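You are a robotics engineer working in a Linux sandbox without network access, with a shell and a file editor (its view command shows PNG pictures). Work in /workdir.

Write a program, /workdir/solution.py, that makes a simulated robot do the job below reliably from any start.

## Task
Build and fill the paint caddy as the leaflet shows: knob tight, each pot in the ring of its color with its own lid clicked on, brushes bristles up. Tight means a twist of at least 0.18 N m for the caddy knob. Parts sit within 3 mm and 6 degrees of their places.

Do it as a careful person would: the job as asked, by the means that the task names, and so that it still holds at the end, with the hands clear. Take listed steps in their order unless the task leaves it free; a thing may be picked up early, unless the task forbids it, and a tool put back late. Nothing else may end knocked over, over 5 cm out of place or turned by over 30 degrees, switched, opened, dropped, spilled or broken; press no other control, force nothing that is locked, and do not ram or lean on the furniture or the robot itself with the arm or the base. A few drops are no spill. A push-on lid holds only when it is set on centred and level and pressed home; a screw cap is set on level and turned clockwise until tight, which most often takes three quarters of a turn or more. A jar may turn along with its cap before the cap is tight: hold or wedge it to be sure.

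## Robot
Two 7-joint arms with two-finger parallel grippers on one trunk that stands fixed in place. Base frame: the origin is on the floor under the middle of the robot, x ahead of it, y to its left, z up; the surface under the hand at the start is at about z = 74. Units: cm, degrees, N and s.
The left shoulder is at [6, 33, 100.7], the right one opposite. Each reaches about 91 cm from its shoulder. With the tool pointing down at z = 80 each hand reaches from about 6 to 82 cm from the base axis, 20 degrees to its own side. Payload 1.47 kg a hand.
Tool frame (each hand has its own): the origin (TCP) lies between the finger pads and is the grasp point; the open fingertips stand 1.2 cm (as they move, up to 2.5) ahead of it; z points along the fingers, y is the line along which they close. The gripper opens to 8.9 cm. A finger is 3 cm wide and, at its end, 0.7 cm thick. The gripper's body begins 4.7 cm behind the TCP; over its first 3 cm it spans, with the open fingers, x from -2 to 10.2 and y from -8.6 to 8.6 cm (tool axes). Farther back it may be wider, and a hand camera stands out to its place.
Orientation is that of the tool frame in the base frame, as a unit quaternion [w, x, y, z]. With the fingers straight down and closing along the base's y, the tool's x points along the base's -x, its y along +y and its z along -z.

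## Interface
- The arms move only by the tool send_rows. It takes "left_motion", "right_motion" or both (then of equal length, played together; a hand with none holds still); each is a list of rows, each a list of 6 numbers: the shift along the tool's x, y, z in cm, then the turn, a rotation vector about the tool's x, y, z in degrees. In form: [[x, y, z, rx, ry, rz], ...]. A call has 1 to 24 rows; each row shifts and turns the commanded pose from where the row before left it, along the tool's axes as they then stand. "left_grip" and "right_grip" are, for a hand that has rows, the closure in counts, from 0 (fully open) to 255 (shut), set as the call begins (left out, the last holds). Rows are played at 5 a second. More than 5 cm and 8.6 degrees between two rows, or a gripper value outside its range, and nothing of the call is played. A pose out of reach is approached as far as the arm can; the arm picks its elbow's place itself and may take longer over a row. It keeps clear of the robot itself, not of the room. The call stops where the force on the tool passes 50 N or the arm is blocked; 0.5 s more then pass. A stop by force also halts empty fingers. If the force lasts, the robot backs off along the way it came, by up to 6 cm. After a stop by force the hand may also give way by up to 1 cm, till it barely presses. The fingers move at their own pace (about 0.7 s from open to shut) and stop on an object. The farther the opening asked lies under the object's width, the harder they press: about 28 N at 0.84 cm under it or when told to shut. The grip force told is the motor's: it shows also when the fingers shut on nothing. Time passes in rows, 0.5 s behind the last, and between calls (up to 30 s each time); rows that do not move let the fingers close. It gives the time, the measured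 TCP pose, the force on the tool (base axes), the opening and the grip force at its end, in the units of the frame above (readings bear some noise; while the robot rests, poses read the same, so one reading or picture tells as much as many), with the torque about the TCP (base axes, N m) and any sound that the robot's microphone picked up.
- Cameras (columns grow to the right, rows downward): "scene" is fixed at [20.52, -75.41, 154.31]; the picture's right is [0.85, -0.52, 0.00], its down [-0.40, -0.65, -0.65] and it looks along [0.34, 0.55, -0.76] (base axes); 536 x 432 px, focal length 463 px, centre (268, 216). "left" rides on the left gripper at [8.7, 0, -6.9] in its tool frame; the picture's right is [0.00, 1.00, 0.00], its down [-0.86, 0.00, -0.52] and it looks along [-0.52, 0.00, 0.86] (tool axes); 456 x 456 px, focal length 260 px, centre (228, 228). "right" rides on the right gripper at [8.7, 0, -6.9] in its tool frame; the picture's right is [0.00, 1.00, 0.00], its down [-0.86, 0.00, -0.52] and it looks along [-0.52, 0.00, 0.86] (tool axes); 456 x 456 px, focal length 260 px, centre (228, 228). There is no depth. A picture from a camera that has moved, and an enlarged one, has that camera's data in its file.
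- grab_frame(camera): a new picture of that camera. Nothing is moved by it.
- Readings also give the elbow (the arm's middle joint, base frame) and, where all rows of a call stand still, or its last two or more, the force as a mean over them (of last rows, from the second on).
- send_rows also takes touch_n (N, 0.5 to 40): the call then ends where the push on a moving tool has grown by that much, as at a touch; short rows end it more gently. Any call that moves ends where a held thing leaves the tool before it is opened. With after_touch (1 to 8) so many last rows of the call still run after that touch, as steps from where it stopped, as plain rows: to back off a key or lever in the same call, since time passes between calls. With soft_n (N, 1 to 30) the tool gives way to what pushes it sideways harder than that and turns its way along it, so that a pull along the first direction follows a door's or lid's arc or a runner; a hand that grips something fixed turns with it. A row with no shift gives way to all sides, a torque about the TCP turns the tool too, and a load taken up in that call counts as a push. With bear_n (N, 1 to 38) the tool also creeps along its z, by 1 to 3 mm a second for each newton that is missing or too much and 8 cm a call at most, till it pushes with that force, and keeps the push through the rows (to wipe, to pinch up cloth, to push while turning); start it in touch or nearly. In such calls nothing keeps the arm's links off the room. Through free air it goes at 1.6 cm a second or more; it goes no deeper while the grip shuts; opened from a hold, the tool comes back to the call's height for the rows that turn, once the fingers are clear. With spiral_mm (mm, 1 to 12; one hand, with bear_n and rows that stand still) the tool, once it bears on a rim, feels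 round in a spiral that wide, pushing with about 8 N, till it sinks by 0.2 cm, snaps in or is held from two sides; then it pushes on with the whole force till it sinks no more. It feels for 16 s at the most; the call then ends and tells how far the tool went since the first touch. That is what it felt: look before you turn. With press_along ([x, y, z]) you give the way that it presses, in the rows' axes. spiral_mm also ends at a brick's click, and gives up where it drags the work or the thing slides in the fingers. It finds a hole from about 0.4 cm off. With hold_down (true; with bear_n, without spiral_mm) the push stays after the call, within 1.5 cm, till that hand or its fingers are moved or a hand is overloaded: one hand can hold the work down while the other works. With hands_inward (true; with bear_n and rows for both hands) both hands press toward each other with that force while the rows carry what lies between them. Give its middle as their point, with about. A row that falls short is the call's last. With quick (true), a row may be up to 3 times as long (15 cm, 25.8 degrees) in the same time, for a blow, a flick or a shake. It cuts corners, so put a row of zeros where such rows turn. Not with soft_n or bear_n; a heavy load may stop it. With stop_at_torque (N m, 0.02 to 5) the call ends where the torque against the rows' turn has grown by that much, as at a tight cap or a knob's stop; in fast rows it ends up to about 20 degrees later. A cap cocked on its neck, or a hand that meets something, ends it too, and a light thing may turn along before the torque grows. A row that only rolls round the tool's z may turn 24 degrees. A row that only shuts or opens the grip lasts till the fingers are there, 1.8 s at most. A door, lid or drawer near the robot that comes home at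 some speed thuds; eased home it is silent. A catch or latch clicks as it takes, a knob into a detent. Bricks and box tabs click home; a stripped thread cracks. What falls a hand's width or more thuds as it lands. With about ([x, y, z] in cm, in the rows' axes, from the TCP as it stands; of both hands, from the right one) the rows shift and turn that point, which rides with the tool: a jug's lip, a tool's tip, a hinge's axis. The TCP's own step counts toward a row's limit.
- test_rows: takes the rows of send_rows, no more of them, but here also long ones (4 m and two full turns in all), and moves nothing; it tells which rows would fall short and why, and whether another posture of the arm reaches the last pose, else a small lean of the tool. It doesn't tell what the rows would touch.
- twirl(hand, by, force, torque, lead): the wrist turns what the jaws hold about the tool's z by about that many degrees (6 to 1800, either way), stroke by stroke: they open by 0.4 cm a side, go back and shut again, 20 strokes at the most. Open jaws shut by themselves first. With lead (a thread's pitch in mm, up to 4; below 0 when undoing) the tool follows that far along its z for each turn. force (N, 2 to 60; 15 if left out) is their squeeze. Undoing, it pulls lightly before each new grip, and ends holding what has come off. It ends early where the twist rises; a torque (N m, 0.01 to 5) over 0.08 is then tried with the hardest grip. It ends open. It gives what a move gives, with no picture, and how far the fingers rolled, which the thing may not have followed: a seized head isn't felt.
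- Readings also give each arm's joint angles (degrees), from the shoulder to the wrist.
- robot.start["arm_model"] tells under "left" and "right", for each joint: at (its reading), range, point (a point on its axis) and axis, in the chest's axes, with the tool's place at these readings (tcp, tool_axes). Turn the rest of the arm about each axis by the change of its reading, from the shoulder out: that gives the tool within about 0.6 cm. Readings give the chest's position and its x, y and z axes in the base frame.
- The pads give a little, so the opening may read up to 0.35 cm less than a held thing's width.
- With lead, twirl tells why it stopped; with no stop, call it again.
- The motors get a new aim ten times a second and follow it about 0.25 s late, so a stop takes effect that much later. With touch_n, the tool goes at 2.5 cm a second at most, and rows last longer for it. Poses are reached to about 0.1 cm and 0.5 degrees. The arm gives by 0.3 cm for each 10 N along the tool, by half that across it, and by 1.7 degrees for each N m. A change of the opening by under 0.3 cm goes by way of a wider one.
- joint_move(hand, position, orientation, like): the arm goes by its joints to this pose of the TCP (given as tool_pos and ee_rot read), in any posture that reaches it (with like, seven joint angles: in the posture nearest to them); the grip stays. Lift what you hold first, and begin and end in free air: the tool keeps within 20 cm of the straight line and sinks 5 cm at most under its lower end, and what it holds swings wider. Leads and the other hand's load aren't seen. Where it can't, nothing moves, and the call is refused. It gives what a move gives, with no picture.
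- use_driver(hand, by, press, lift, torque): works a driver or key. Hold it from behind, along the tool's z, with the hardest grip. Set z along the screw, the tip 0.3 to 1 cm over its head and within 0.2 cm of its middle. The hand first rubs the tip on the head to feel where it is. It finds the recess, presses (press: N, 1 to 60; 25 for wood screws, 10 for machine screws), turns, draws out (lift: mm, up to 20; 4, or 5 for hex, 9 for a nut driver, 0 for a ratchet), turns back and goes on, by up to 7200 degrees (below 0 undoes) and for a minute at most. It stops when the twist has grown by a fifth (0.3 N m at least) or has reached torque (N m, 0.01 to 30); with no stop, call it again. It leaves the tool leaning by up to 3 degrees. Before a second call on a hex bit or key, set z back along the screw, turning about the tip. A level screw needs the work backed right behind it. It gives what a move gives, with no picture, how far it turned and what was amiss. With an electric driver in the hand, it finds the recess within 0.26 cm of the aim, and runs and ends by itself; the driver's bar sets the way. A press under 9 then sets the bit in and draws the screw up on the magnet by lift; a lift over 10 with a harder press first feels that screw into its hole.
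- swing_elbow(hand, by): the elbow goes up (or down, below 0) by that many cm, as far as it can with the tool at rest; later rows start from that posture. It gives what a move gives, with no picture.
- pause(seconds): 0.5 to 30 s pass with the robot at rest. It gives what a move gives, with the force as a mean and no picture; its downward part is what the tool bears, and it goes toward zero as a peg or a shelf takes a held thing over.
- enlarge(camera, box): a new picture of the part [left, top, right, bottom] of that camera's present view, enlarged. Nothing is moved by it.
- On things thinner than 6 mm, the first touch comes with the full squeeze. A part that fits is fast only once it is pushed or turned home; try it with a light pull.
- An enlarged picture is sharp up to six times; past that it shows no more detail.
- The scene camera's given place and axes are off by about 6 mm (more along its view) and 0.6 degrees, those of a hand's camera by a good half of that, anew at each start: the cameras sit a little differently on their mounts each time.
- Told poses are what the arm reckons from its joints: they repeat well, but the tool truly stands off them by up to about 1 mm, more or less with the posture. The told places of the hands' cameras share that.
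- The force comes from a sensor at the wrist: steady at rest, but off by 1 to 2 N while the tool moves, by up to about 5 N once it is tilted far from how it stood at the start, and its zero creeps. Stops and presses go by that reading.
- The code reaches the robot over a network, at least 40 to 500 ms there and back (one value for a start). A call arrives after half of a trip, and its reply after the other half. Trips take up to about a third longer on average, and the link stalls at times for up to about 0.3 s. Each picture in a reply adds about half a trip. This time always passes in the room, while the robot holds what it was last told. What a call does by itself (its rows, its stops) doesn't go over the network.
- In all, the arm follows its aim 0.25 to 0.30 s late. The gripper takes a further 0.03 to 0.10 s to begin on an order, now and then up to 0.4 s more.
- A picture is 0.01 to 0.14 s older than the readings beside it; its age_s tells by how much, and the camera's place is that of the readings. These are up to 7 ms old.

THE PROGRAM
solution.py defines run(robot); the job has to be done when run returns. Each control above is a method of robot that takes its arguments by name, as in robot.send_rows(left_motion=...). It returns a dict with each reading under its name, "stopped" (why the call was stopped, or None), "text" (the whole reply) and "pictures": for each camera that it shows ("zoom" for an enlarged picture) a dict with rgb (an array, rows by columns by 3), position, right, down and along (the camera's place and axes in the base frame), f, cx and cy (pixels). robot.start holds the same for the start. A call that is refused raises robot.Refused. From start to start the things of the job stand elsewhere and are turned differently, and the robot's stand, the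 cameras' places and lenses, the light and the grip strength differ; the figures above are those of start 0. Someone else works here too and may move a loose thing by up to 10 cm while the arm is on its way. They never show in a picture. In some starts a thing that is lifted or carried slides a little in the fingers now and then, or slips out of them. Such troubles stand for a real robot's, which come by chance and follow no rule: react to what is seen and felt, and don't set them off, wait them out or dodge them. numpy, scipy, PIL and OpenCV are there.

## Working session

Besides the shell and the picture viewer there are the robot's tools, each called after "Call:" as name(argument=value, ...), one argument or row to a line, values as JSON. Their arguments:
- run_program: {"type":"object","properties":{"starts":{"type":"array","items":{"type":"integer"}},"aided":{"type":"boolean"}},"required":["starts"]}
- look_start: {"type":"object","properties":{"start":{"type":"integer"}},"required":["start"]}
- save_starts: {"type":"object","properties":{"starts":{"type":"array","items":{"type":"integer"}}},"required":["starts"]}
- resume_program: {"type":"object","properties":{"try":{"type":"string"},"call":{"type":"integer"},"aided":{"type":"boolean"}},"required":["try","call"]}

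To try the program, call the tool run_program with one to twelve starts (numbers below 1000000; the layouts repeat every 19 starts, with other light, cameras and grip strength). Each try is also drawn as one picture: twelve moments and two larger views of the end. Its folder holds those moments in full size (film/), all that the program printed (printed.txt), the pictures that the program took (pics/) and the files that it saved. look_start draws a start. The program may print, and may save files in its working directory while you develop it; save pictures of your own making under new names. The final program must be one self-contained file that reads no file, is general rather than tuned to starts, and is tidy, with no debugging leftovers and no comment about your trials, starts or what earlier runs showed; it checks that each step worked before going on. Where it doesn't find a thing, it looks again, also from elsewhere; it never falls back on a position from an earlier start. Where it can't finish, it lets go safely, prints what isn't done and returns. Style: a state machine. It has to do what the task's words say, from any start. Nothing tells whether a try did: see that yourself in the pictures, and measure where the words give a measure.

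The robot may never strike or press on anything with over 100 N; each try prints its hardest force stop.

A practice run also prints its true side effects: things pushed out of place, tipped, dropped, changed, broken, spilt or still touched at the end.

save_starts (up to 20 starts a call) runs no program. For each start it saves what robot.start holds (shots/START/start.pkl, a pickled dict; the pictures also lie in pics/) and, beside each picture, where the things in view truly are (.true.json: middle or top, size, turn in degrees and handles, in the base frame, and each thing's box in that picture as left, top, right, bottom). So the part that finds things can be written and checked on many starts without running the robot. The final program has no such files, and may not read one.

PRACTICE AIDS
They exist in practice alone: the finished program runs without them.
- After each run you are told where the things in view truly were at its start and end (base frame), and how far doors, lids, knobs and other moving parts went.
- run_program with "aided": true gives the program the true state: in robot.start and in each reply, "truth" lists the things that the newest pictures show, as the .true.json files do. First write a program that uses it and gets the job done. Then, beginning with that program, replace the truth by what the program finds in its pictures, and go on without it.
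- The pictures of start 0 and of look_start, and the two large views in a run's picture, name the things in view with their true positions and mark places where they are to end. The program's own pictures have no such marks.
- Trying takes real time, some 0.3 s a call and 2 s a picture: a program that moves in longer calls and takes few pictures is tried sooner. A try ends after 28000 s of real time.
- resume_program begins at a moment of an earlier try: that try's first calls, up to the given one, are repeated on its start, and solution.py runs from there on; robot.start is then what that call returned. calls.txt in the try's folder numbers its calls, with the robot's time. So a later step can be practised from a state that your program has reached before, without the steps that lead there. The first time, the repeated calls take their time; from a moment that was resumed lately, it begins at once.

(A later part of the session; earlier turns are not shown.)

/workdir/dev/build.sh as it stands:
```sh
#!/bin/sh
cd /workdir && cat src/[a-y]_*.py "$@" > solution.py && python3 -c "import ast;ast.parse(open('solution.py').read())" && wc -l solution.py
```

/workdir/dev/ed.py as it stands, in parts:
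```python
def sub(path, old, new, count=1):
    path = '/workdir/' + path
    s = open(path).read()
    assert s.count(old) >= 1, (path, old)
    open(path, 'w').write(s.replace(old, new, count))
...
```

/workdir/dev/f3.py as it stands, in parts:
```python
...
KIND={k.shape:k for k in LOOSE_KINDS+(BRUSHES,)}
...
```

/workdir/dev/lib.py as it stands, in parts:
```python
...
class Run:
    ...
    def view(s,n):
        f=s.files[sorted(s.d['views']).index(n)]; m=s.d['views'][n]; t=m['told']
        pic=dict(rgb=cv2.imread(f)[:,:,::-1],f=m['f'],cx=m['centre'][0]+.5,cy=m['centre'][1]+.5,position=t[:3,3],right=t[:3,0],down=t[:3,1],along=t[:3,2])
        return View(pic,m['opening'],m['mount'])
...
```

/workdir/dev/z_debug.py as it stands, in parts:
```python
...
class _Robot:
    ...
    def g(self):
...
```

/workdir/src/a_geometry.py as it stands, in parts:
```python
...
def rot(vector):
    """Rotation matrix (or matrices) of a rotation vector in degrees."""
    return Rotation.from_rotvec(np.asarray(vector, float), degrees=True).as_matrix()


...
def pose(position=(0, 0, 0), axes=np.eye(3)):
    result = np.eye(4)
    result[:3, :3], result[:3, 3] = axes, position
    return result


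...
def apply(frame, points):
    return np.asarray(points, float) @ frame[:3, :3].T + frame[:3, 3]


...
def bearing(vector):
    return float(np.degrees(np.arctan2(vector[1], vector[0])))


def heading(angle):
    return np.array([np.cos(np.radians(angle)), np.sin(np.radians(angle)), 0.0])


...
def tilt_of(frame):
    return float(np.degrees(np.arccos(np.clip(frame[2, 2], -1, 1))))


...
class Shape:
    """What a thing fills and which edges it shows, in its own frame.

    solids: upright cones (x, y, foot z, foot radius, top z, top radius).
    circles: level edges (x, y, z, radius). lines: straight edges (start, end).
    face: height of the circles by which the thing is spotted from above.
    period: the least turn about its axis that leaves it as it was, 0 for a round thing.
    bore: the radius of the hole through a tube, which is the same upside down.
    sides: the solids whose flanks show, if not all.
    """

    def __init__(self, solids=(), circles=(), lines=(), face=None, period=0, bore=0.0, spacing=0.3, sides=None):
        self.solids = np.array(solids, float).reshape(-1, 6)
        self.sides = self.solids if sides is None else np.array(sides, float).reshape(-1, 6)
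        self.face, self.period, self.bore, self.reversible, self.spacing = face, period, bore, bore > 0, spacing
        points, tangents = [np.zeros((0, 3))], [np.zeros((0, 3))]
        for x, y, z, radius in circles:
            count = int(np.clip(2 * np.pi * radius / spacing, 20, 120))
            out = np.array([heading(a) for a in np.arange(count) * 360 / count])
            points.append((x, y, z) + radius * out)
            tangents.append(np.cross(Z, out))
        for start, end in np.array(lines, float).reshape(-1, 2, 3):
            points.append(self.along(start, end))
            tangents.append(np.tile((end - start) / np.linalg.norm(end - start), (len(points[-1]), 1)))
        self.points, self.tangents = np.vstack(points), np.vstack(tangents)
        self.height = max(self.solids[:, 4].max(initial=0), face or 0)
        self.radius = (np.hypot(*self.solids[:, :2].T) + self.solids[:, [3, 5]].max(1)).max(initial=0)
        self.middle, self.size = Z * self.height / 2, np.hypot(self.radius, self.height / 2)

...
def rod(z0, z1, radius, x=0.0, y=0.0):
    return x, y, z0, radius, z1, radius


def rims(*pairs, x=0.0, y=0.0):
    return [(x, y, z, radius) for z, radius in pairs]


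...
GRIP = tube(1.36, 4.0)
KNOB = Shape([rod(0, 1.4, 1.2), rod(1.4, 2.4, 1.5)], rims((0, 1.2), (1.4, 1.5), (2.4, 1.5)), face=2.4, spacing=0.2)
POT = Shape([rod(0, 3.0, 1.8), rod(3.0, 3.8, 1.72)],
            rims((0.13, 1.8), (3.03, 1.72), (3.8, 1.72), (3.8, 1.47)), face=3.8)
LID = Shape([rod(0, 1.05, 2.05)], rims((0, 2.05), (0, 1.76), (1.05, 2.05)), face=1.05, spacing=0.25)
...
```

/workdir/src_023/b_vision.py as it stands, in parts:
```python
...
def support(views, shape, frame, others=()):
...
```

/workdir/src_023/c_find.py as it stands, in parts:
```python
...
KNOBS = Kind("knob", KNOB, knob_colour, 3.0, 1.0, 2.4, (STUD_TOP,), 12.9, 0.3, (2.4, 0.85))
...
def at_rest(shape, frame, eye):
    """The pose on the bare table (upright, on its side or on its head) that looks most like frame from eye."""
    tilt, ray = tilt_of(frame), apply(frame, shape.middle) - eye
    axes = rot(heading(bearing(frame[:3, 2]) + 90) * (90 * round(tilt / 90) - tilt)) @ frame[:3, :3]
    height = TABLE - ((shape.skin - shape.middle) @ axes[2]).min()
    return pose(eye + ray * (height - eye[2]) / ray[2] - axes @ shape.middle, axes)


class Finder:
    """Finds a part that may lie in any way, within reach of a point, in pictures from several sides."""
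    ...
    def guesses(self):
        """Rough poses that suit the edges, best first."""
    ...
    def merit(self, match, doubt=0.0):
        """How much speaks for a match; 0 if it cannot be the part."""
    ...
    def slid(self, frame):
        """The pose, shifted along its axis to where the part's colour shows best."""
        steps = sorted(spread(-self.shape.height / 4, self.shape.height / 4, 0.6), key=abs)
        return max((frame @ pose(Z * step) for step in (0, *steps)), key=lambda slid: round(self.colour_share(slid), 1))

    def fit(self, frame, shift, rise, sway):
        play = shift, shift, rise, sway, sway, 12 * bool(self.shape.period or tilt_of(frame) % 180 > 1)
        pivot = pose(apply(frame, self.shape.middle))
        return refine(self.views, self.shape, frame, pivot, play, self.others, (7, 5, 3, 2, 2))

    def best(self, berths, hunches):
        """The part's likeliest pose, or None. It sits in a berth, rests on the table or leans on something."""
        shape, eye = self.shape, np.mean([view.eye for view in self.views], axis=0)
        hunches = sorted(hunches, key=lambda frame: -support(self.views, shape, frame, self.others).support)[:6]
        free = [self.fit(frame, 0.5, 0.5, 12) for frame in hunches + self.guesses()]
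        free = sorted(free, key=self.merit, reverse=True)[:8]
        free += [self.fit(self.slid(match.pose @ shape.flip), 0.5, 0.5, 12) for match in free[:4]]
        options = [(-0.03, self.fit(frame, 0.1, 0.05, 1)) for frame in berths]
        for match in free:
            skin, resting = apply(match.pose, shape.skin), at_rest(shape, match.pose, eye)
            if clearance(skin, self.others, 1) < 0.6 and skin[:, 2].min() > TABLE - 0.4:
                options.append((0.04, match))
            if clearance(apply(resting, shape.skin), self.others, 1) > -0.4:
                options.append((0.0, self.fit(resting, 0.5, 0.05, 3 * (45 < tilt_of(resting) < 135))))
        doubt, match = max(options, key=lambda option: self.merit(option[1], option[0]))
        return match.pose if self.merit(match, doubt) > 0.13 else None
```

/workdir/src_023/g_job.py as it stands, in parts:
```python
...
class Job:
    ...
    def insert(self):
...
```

View /tmp/b.png

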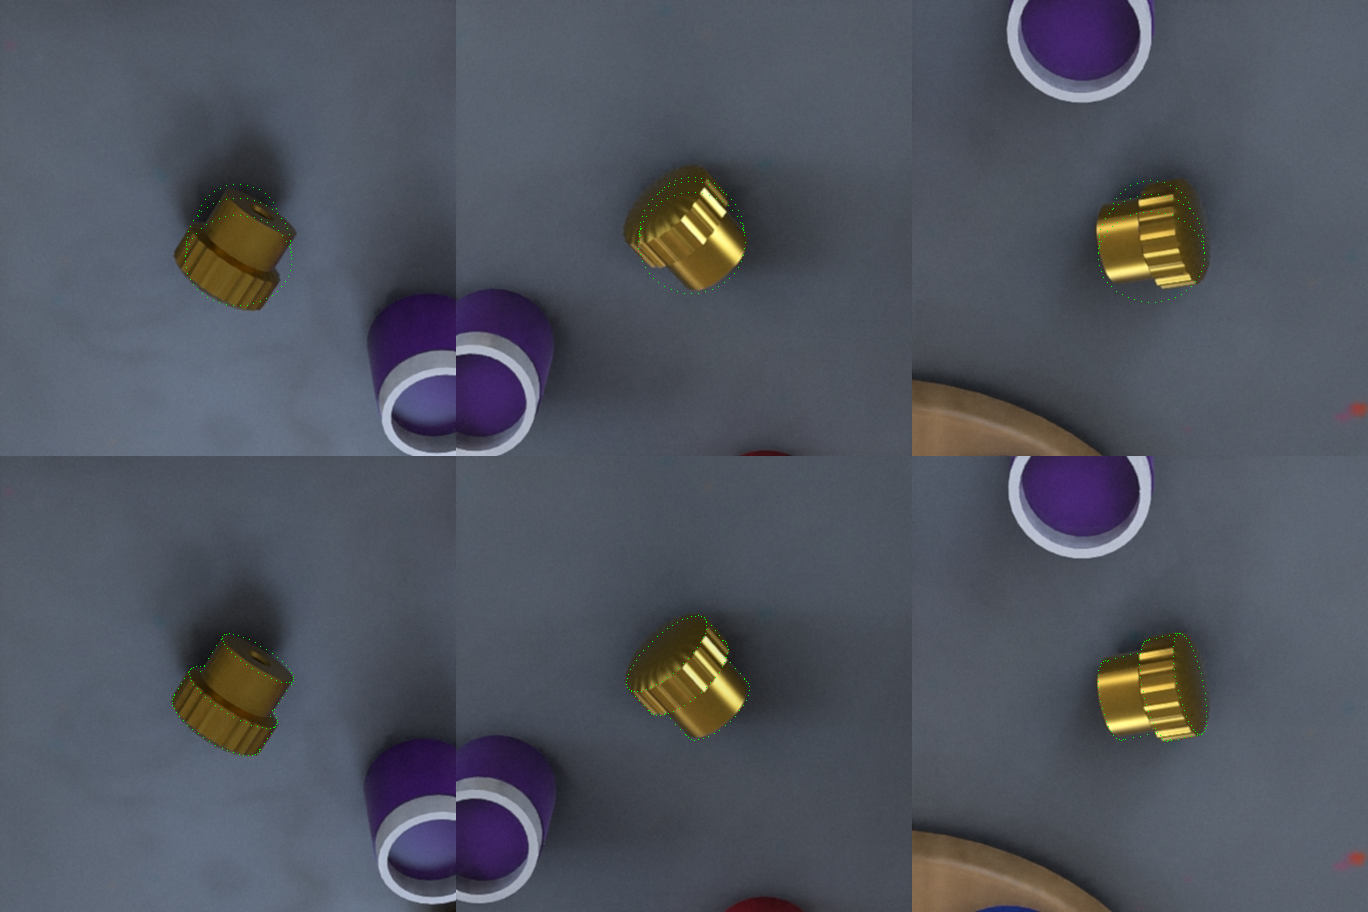

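```bash
cd /workdir; cat > dev/f8.py <<'E'
exec(open('/workdir/dev/f3.py').read().split("if __name__")[0])
name,n=sys.argv[1].split(':'); r=Run(name)
for f in [f for f in r.d['fallen'] if f['ns'][0]==int(n)]:
    shape=globals()[f['shape']]; kind=KIND[shape]; views=[r.view(n) for n in f['ns']]
    F=Finder(views,kind,f['colour'],[(globals()[a],b) for a,b in f['others']],f['around'],f.get('reach',16))
    G=F.guesses(); print(len(G),'guesses',[(round(tilt_of(g)),round(bearing(g[:3,2]))) for g in G[:14]])
    free=sorted([F.fit(g,.5,.5,12) for g in G],key=F.merit,reverse=True)[:6]
    eye=np.mean([v.eye for v in views],axis=0)
    for m in free:
        rest=at_rest(shape,m.pose,eye); m2=F.fit(rest,0.5,0.05,3*(45<tilt_of(rest)<135))
        print('  ',apply(m.pose,shape.middle),round(tilt_of(m.pose)),round(bearing(m.pose[:3,2])),'s%.2f m%.2f'%(m.support,F.merit(m)),'| rest',round(tilt_of(m2.pose)),'s%.2f m%.2f'%(m2.support,F.merit(m2)))
    res=F.best(f['berths'],f['hunches']); print('result',None if res is None else (round(tilt_of(res)),support(views,shape,res,F.others).support))
E
OMP_NUM_THREADS=1 python3 dev/f8.py 023_start118:152; OMP_NUM_THREADS=1 python3 dev/f8.py 023_start118:185
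```

```text
40 guesses [(158, 120), (23, -60), (23, 180), (23, 120), (23, 60), (23, 60), (45, -108), (45, 144), (135, -36), (135, 72), (45, 108), (135, -144), (135, 36), (45, 72)]
   [64.09 19.78 75.07] 21 124 s0.66 m0.34 | rest 0 s0.68 m0.37
   [63.77 19.82 75.44] 15 45 s0.63 m0.32 | rest 0 s0.69 m0.38
   [63.83 19.73 75.39] 135 -143 s0.61 m0.29 | rest 180 s0.62 m0.31
   [63.76 20.18 75.9 ] 141 -59 s0.60 m0.29 | rest 180 s0.58 m0.27
   [64.42  4.27 77.71] 42 139 s0.73 m0.27 | rest 0 s0.00 m0.00
   [64.43  4.32 77.91] 136 -38 s0.74 m0.27 | rest 180 s0.00 m0.00
result (0, 0.6850342026080164)
28 guesses [(23, 120), (0, 0), (180, 0), (23, -120), (23, -60), (23, 60), (135, -72), (158, 180), (45, 108), (135, 0), (135, 108), (45, -144), (68, -83), (68, 138)]
   [64.02 20.16 75.37] 74 25 s0.58 m0.27 | rest 88 s0.30 m0.00
   [64.15 19.79 75.36] 21 123 s0.55 m0.24 | rest 0 s0.51 m0.20
   [63.79 20.13 74.99] 1 -149 s0.53 m0.22 | rest 0 s0.53 m0.23
   [63.78 19.8  74.94] 177 5 s0.50 m0.19 | rest 180 s0.52 m0.21
   [64.05 20.54 75.3 ] 22 -116 s0.49 m0.18 | rest 0 s0.41 m0.00
   [63.76 20.13 75.69] 22 -63 s0.48 m0.17 | rest 0 s0.54 m0.23
result (0, 0.5534006124485329)
40 guesses [(23, -120), (158, 120), (23, 0), (23, 120), (23, 120), (23, 60), (45, 108), (45, -72), (45, 72), (158, -60), (45, 72), (158, -60), (45, 144), (135, -72)]
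   [63.12 34.03 77.58] 55 -106 s0.88 m0.40 | rest 90 s0.84 m0.00
   [63.88 20.07 75.42] 80 26 s0.68 m0.38 | rest 82 s0.68 m0.38
   [64.15 19.8  75.16] 21 127 s0.67 m0.35 | rest 0 s0.62 m0.32
   [63.95 19.8  75.99] 158 -54 s0.63 m0.31 | rest 180 s0.60 m0.29
   [63.71 19.44 75.45] 18 57 s0.65 m0.31 | rest 0 s0.62 m0.29
   [63.86 19.7  75.36] 134 -145 s0.61 m0.29 | rest 88 s0.37 m0.00
result (82, 0.6779546175560102)
26 guesses [(0, 0), (23, -120), (23, 120), (23, 180), (23, -60), (180, 0), (23, 60), (23, 0), (158, 180), (135, -72), (45, 108), (158, 60), (45, 144), (45, -108)]
   [64.04 19.9  74.9 ] 2 -155 s0.52 m0.22 | rest 0 s0.53 m0.22
   [64.1  20.3  75.31] 25 -121 s0.52 m0.21 | rest 0 s0.41 m0.00
   [64.13 19.49 75.33] 22 122 s0.53 m0.21 | rest 0 s0.50 m0.19
   [63.78 19.93 75.24] 19 -1 s0.51 m0.21 | rest 0 s0.53 m0.23
   [63.73 19.86 74.96] 177 4 s0.50 m0.19 | rest 180 s0.51 m0.20
   [64.09 19.87 75.76] 24 179 s0.48 m0.17 | rest 0 s0.53 m0.22
result (82, 0.6601037876612177)
```

```bash
cd /workdir; python3 - <<'E'
import sys; sys.path.insert(0,'dev')
from ed import *
sub('src/a_geometry.py','''    sides: the solids whose flanks show, if not all.
    """

    def __init__(self, solids=(), circles=(), lines=(), face=None, period=0, bore=0.0, spacing=0.3, sides=None):
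''','''    lying: its tilt when it lies on its side. sides: the solids whose flanks show, if not all.
    """

    def __init__(self, solids=(), circles=(), lines=(), face=None, period=0, bore=0.0, lying=90, spacing=0.3,
                 sides=None):
''')
sub('src/a_geometry.py','''        self.face, self.period, self.bore, self.reversible, self.spacing = face, period, bore, bore > 0, spacing
''','''        self.face, self.period, self.lying, self.spacing = face, period, lying, spacing
        self.bore, self.reversible = bore, bore > 0
''')
sub('src/a_geometry.py','''KNOB = Shape([rod(0, 1.4, 1.2), rod(1.4, 2.4, 1.5)], rims((0, 1.2), (1.4, 1.5), (2.4, 1.5)), face=2.4, spacing=0.2)
''','''KNOB = Shape([rod(0, 1.4, 1.2), rod(1.4, 2.4, 1.5)], rims((0, 1.2), (1.4, 1.5), (2.4, 1.5)),
             face=2.4, lying=82, spacing=0.2)
''')
sub('src/c_find.py','''    axes = rot(heading(bearing(frame[:3, 2]) + 90) * (90 * round(tilt / 90) - tilt)) @ frame[:3, :3]
''','''    settled = (0, shape.lying, 180)[round(tilt / 90)]
    axes = rot(heading(bearing(frame[:3, 2]) + 90) * (settled - tilt)) @ frame[:3, :3]
''')
sub('src/c_find.py','''        free += [self.fit(self.slid(match.pose @ shape.flip), 0.5, 0.5, 12) for match in free[:4]]
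''','''        flipped = [self.slid(match.pose @ shape.flip) for match in free[:4]]
        laid = [pose(apply(match.pose, shape.middle), rot(Z * yaw) @ rot(Y * shape.lying)) @ pose(-shape.middle)
                for match in free[:2] for yaw in range(0, 360, 20) if self.kind is KNOBS]
        free += [self.fit(frame, 0.5, 0.5, 12) for frame in flipped + laid]
''')
E
OMP_NUM_THREADS=1 python3 dev/f8.py 023_start118:152 | grep result; OMP_NUM_THREADS=1 python3 dev/f8.py 023_start118:185 | grep result
cat > dev/f9.py <<'E'
exec(open('/workdir/dev/f3.py').read().split("if __name__")[0])
for name in sys.argv[2:]:
  try: r=Run(name)
  except Exception as e: continue
  for f in r.d['fallen'] or []:
    if f['shape']!=sys.argv[1] or 'berths' not in f: continue
    shape=globals()[f['shape']]; kind=KIND[shape]; views=[r.view(n) for n in f['ns']]; t0=time.time()
    F=Finder(views,kind,f['colour'],[(globals()[a],b) for a,b in f['others']],f['around'],f.get('reach',16))
    res=F.best(f['berths'],f['hunches']); d=lambda p: None if p is None else (apply(p,shape.middle).round(1),round(tilt_of(p)),round(support(views,shape,p,F.others).support,2))
    print(name,f['ns'][0],len(views),'old',d(f['result']),'new',d(res),'%.0fs'%(time.time()-t0),flush=True)
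E
export OMP_NUM_THREADS=1; python3 dev/f9.py KNOB $(ls runs | grep "^02[0-3]") 2>&1 | sed 's/array//g'
```

```text
result (80, 0.6992482808927841)
result (78, 0.7244620520177028)
result (81, 0.6868415194220765)
result (79, 0.7133058512754343)
022_start104 173 3 old (([43.9, 10.9, 75.2]), 0, 0.89) new (([43.9, 10.9, 75.2]), 0, 0.89) 6s
022_start104 173 6 old (([44. , 10.8, 75.4]), 180, 0.86) new (([44. , 10.8, 75.4]), 180, 0.86) 9s
022_start104 204 3 old (([44.1, 10.8, 75.3]), 180, 0.88) new (([44.1, 10.8, 75.3]), 180, 0.88) 6s
022_start104 204 6 old (([44.1, 10.8, 75.5]), 180, 0.87) new (([44.1, 10.8, 75.5]), 180, 0.87) 9s
023_start118 152 3 old (([63.9, 20. , 75.2]), 0, 0.69) new (([63.9, 20.1, 75.4]), 80, 0.7) 6s
023_start118 152 6 old (([63.9, 20. , 75.2]), 0, 0.55) new (([63.9, 20.1, 75.4]), 78, 0.72) 9s
023_start118 185 3 old (([63.9, 20.1, 75.5]), 82, 0.68) new (([63.9, 20.1, 75.4]), 81, 0.69) 6s
023_start118 185 6 old (([63.9, 20.1, 75.5]), 82, 0.66) new (([63.9, 20.1, 75.4]), 79, 0.71) 8s
023_start118 223 3 old (([39.9, 11.8, 75.2]), 0, 0.93) new (([39.9, 11.8, 75.2]), 0, 0.93) 6s
023_start118 223 6 old (([39.9, 11.8, 75.2]), 0, 0.84) new (([39.9, 11.8, 75.2]), 0, 0.84) 8s
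```

```bash
cd /workdir; sed -i 's/face=2.4, lying=82/face=2.4, lying=80/' src/a_geometry.py; grep -n "lying" src/*.py | cut -c1-150; W=170 sh dev/brief.sh runs/023_start110/log.txt | sed -n 526,548p; python3 dev/stat.py 023_start110 023_start111 023_start112 023_start114 023_start115 023_start117 023_start118 2>&1 | cut -c1-220 | head -60
```

```text
src/a_geometry.py:110:    lying: its tilt when it lies on its side. sides: the solids whose flanks show, if not all.
src/a_geometry.py:113:    def __init__(self, solids=(), circles=(), lines=(), face=None, period=0, bore=0.0, lying=90, spacing=0.3,
src/a_geometry.py:117:        self.face, self.period, self.lying, self.spacing = face, period, lying, spacing
src/a_geometry.py:260:             face=2.4, lying=80, spacing=0.2)
src/c_find.py:304:    settled = (0, shape.lying, 180)[round(tilt / 90)]
src/c_find.py:426:        laid = [pose(apply(match.pose, shape.middle), rot(Z * yaw) @ rot(Y * shape.lying)) @ pose(-shape.middle)
src/e_plan.py:276:        shape, lying = self.part.shape, tilt == 90
src/e_plan.py:279:                   - clearance(spot[None, :3, 3], self.obstacles, 9 + 4 * lying))
src/e_plan.py:286:        yaws = (45, 135, 225, 315) if lying else (0,)
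 823.6 INSERT green lid
 825.5    #374 r 3  p [74.59, -6.63, 83.36] F [-0.5, -0.7, 0.1] o 4.08   
 825.5   INJECT short insert
 828.2    #375 r 10 {'touch_n': 11} p [74.53, -6.58, 82.03] F [-0.7, -0.6, 0.0] o 4.08   
 828.2 RELEASE green lid
 829.3    #376 r 1 {'right_grip': 109} p [74.52, -6.49, 82.02] F [-0.8, -0.6, 0.2] o 5.12   
 830.6    #377 r 3  p [74.53, -6.52, 84.41] F [-0.5, -0.8, -0.1] o 5.12   
 830.6 CHECK green lid
 830.6       fit BASE pic#378 s0.82 v0.47 at [67.35 -6.78 74.02] shift [-0.01 -0.    0.02] turn [-0.05  0.   -0.03] tilt 0.0
 830.6       fit LID pic#379 s0.85 v1.00 at [74.58 -6.56 78.95] shift [-0.07  0.02  0.04] turn [0.08 0.02 0.  ] tilt 0.1
 830.6 PRESS green lid
 832.6    #380 r 1 {'right_grip': 255} p [74.53, -6.52, 84.42] F [-0.5, -0.9, 0.0] o 0.0   
 833.9    #381 r 3  p [75.52, -6.04, 83.76] F [-0.7, -0.7, 0.3] o 0.0   
 839.2    #382 r 23 {'touch_n': 16} p [75.64, -5.96, 82.63] F [-2.7, -1.5, 14.1] o 0.0   ['heard: snap']
 841.0    #383 r 3 {'right_grip': 92} p [75.37, -6.09, 83.8] F [-0.7, -0.7, 0.0] o 5.64   
 842.3    #384 r 3  p [75.59, -6.07, 85.04] F [-0.5, -0.8, -0.1] o 5.64   
 842.3 CHECK green lid
 842.3       fit BASE pic#385 s0.82 v0.46 at [67.35 -6.8  74.01] shift [-0.   -0.02  0.01] turn [-0.04  0.   -0.03] tilt 0.0
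 842.3       fit LID pic#386 s0.83 v1.00 at [74.59 -6.59 78.92] shift [-0.05  0.02  0.02] turn [-0.12  0.06 -0.  ] tilt 0.1
 842.3 CHOOSE green lid
 842.3   plan yellow lid right cost 2.1 lean 0 at [ 49.41 -30.5   74.  ] tilt 0 yaw 0 -> (77, 0) base cpu 1.8
 842.3 APPROACH yellow lid
 851.0    #387 r 24 {'right_grip': 92} p [49.49, -30.53, 87.48] F [-0.7, -0.4, 0.2] o 5.64   
== 023_start110
 242.2 plan ('gold knob', 'left', '3.5', '0', 'table')
 249.8 GRASP gold knob fit KNOB 132 0.59 1.00 [-0.01  0.01 -0.03] [0. 0. 0.]
 371.1 twirl  p [67.18, -6.82, 90.55]   ['fingers rolled: 1050.0', 'strokes: 7']
 430.8 twirl  p [67.18, -6.79, 90.38]   ['fingers rolled: 900.0', 'strokes: 6']
 464.5 twirl  p [67.28, -6.82, 90.25]  the twist at the wrist rose to the torque asked for ['fingers rolled: 232.0', 'strokes: 4']
 466.0 CHECK gold knob fit BASE 169 0.92 0.82 [ 0.07 -0.04  0.02] [-0.04  0.    1.11]
 631.0 plan ('green pot', 'left', '7.8', '0', 'table')
 706.3 plan ('yellow pot', 'left', '8.9', '50', 'table')
 742.5 CARRY yellow pot J -53, 42, 77, 135, 17, 30, -101
830.6 PRESS green lid
 954.8 plan ('blue lid', 'right', '9.0', '50', 'table')
 989.7 CARRY blue lid J -22, 32, 52, 131, 71, 22, -135
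1014.1 APPROACH blue lid J -32, -5, 60, 144, -5, 26, 34
1033.3 CARRY blue lid J -1, 67, 51, 54, -31, 64, -54
1047.7 plan ('orange lid', 'right', '11.1', '20', 'base')
1083.6 CARRY orange lid J -29, 31, 51, 107, -17, 38, -28
snaps 6 swings 29 joint moves 2
== 023_start111
  87.7 CALIBRATE  J 33, -21, -46, 124, -16, 72, 13
 225.8 GRASP brown carrying grip fit GRIP 108 0.05 0.97 [-0.81  0.75 -0.  ] [0. 0. 0.]
225.8 SEARCH brown carrying grip
269.9 JAM brown carrying grip
 269.9 SLIDE ALIGN brown carrying grip [-0.09 -0.   -0.08] [-0.12 -4.48 -0.02]
 383.4 twirl  p [57.25, 4.05, 90.5]   ['fingers rolled: 1080.0', 'strokes: 7']
 444.1 twirl  p [57.3, 4.03, 90.39]   ['fingers rolled: 900.0', 'strokes: 6']
 476.5 twirl  p [57.28, 4.06, 90.35]  the twist at the wrist rose to the torque asked for ['fingers rolled: 182.0', 'strokes: 4']
 979.8 SLIDE LIFT teal brush [-0.06 -0.1   0.13] [ 0.41 -0.02  0.07]
1018.7 SLIDE LIFT teal brush [-0.26 -0.03  0.1 ] [ 0.1  -0.91 -0.  ]
1062.9 SLIDE LIFT teal brush [-0.14 -0.01  0.11] [ 0.05 -0.5   0.  ]
1142.8 INSPECT teal brush fit BRUSH 549 0.44 1.00 [ 0.13 -0.16 -0.  ] [0.17 0.14 0.  ]
snaps 6 swings 14 joint moves 3
== 023_start112
 176.1 SLIDE LIFT black brush holder [-0.16 -0.01  0.19] [-0. -0. -0.]
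 181.9 CARRY black brush holder J 80, 38, -53, 100, 29, 15, 7
 250.9 plan ('gold knob', 'left', '3.5', '0', 'table')
 385.0 twirl  p [66.3, -11.26, 90.51]   ['fingers rolled: 1050.0', 'strokes: 7']
 444.6 twirl  p [66.32, -11.31, 90.24]   ['fingers rolled: 900.0', 'strokes: 6']
 477.9 twirl  p [66.29, -11.3, 90.19]  the twist at the wrist rose to the torque asked for ['fingers rolled: 207.0', 'strokes: 4']
 522.1 plan ('orange pot', 'left', '5.8', '10', 'table')
668.9 JAM blue pot
 710.9 plan ('yellow pot', 'left', '8.3', '25', 'table')
 747.1 APPROACH yellow pot J 59, -25, -74, 136, -30, 55, 22
 775.0 SLIDE ALIGN yellow pot [0.02 0.   0.32] [-0.08  0.   -0.  ]
884.1 PRESS green lid
 911.4 TROUBLE the right hand did not get where it was sent (stopped in row 14 (right hand): the held thing le
914.7 SEARCH red lid
1039.4 plan ('blue lid', 'right', '6.5', '22', 'base')
1079.9 REPLAN teal brush
1119.0 REPLAN teal brush
1156.7 REPLAN teal brush
1176.7 SLIDE ALIGN teal brush [-0.06  0.01  0.23] [-0.02  0.    0.  ]
1198.2 REPLAN teal brush
1210.0 SLIDE LIFT teal brush [-0.17  0.    0.37] [ 0.01 -0.61  0.  ]
1244.0 INSPECT teal brush fit BRUSH 651 0.57 0.80 [ 0.2 -0.1  0. ] [-0.08 -0.25 -0.  ]
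snaps 6 swings 26 joint moves 2
== 023_start114
   7.1 SURVEY  J 81, -28, -46, 115, -20, 85, -140
 205.8 SLIDE ALIGN black brush holder [-0.01  0.    0.39] [-0.01 -0.    0.  ]
 208.3 SLIDE ALIGN black brush holder [0.   0.   0.27] [ 0.01 -0.    0.  ]
```

```bash
cd /workdir; sh dev/build.sh dev/z_debug.py; cp -r src src_024
```

```text
2426 solution.py
```

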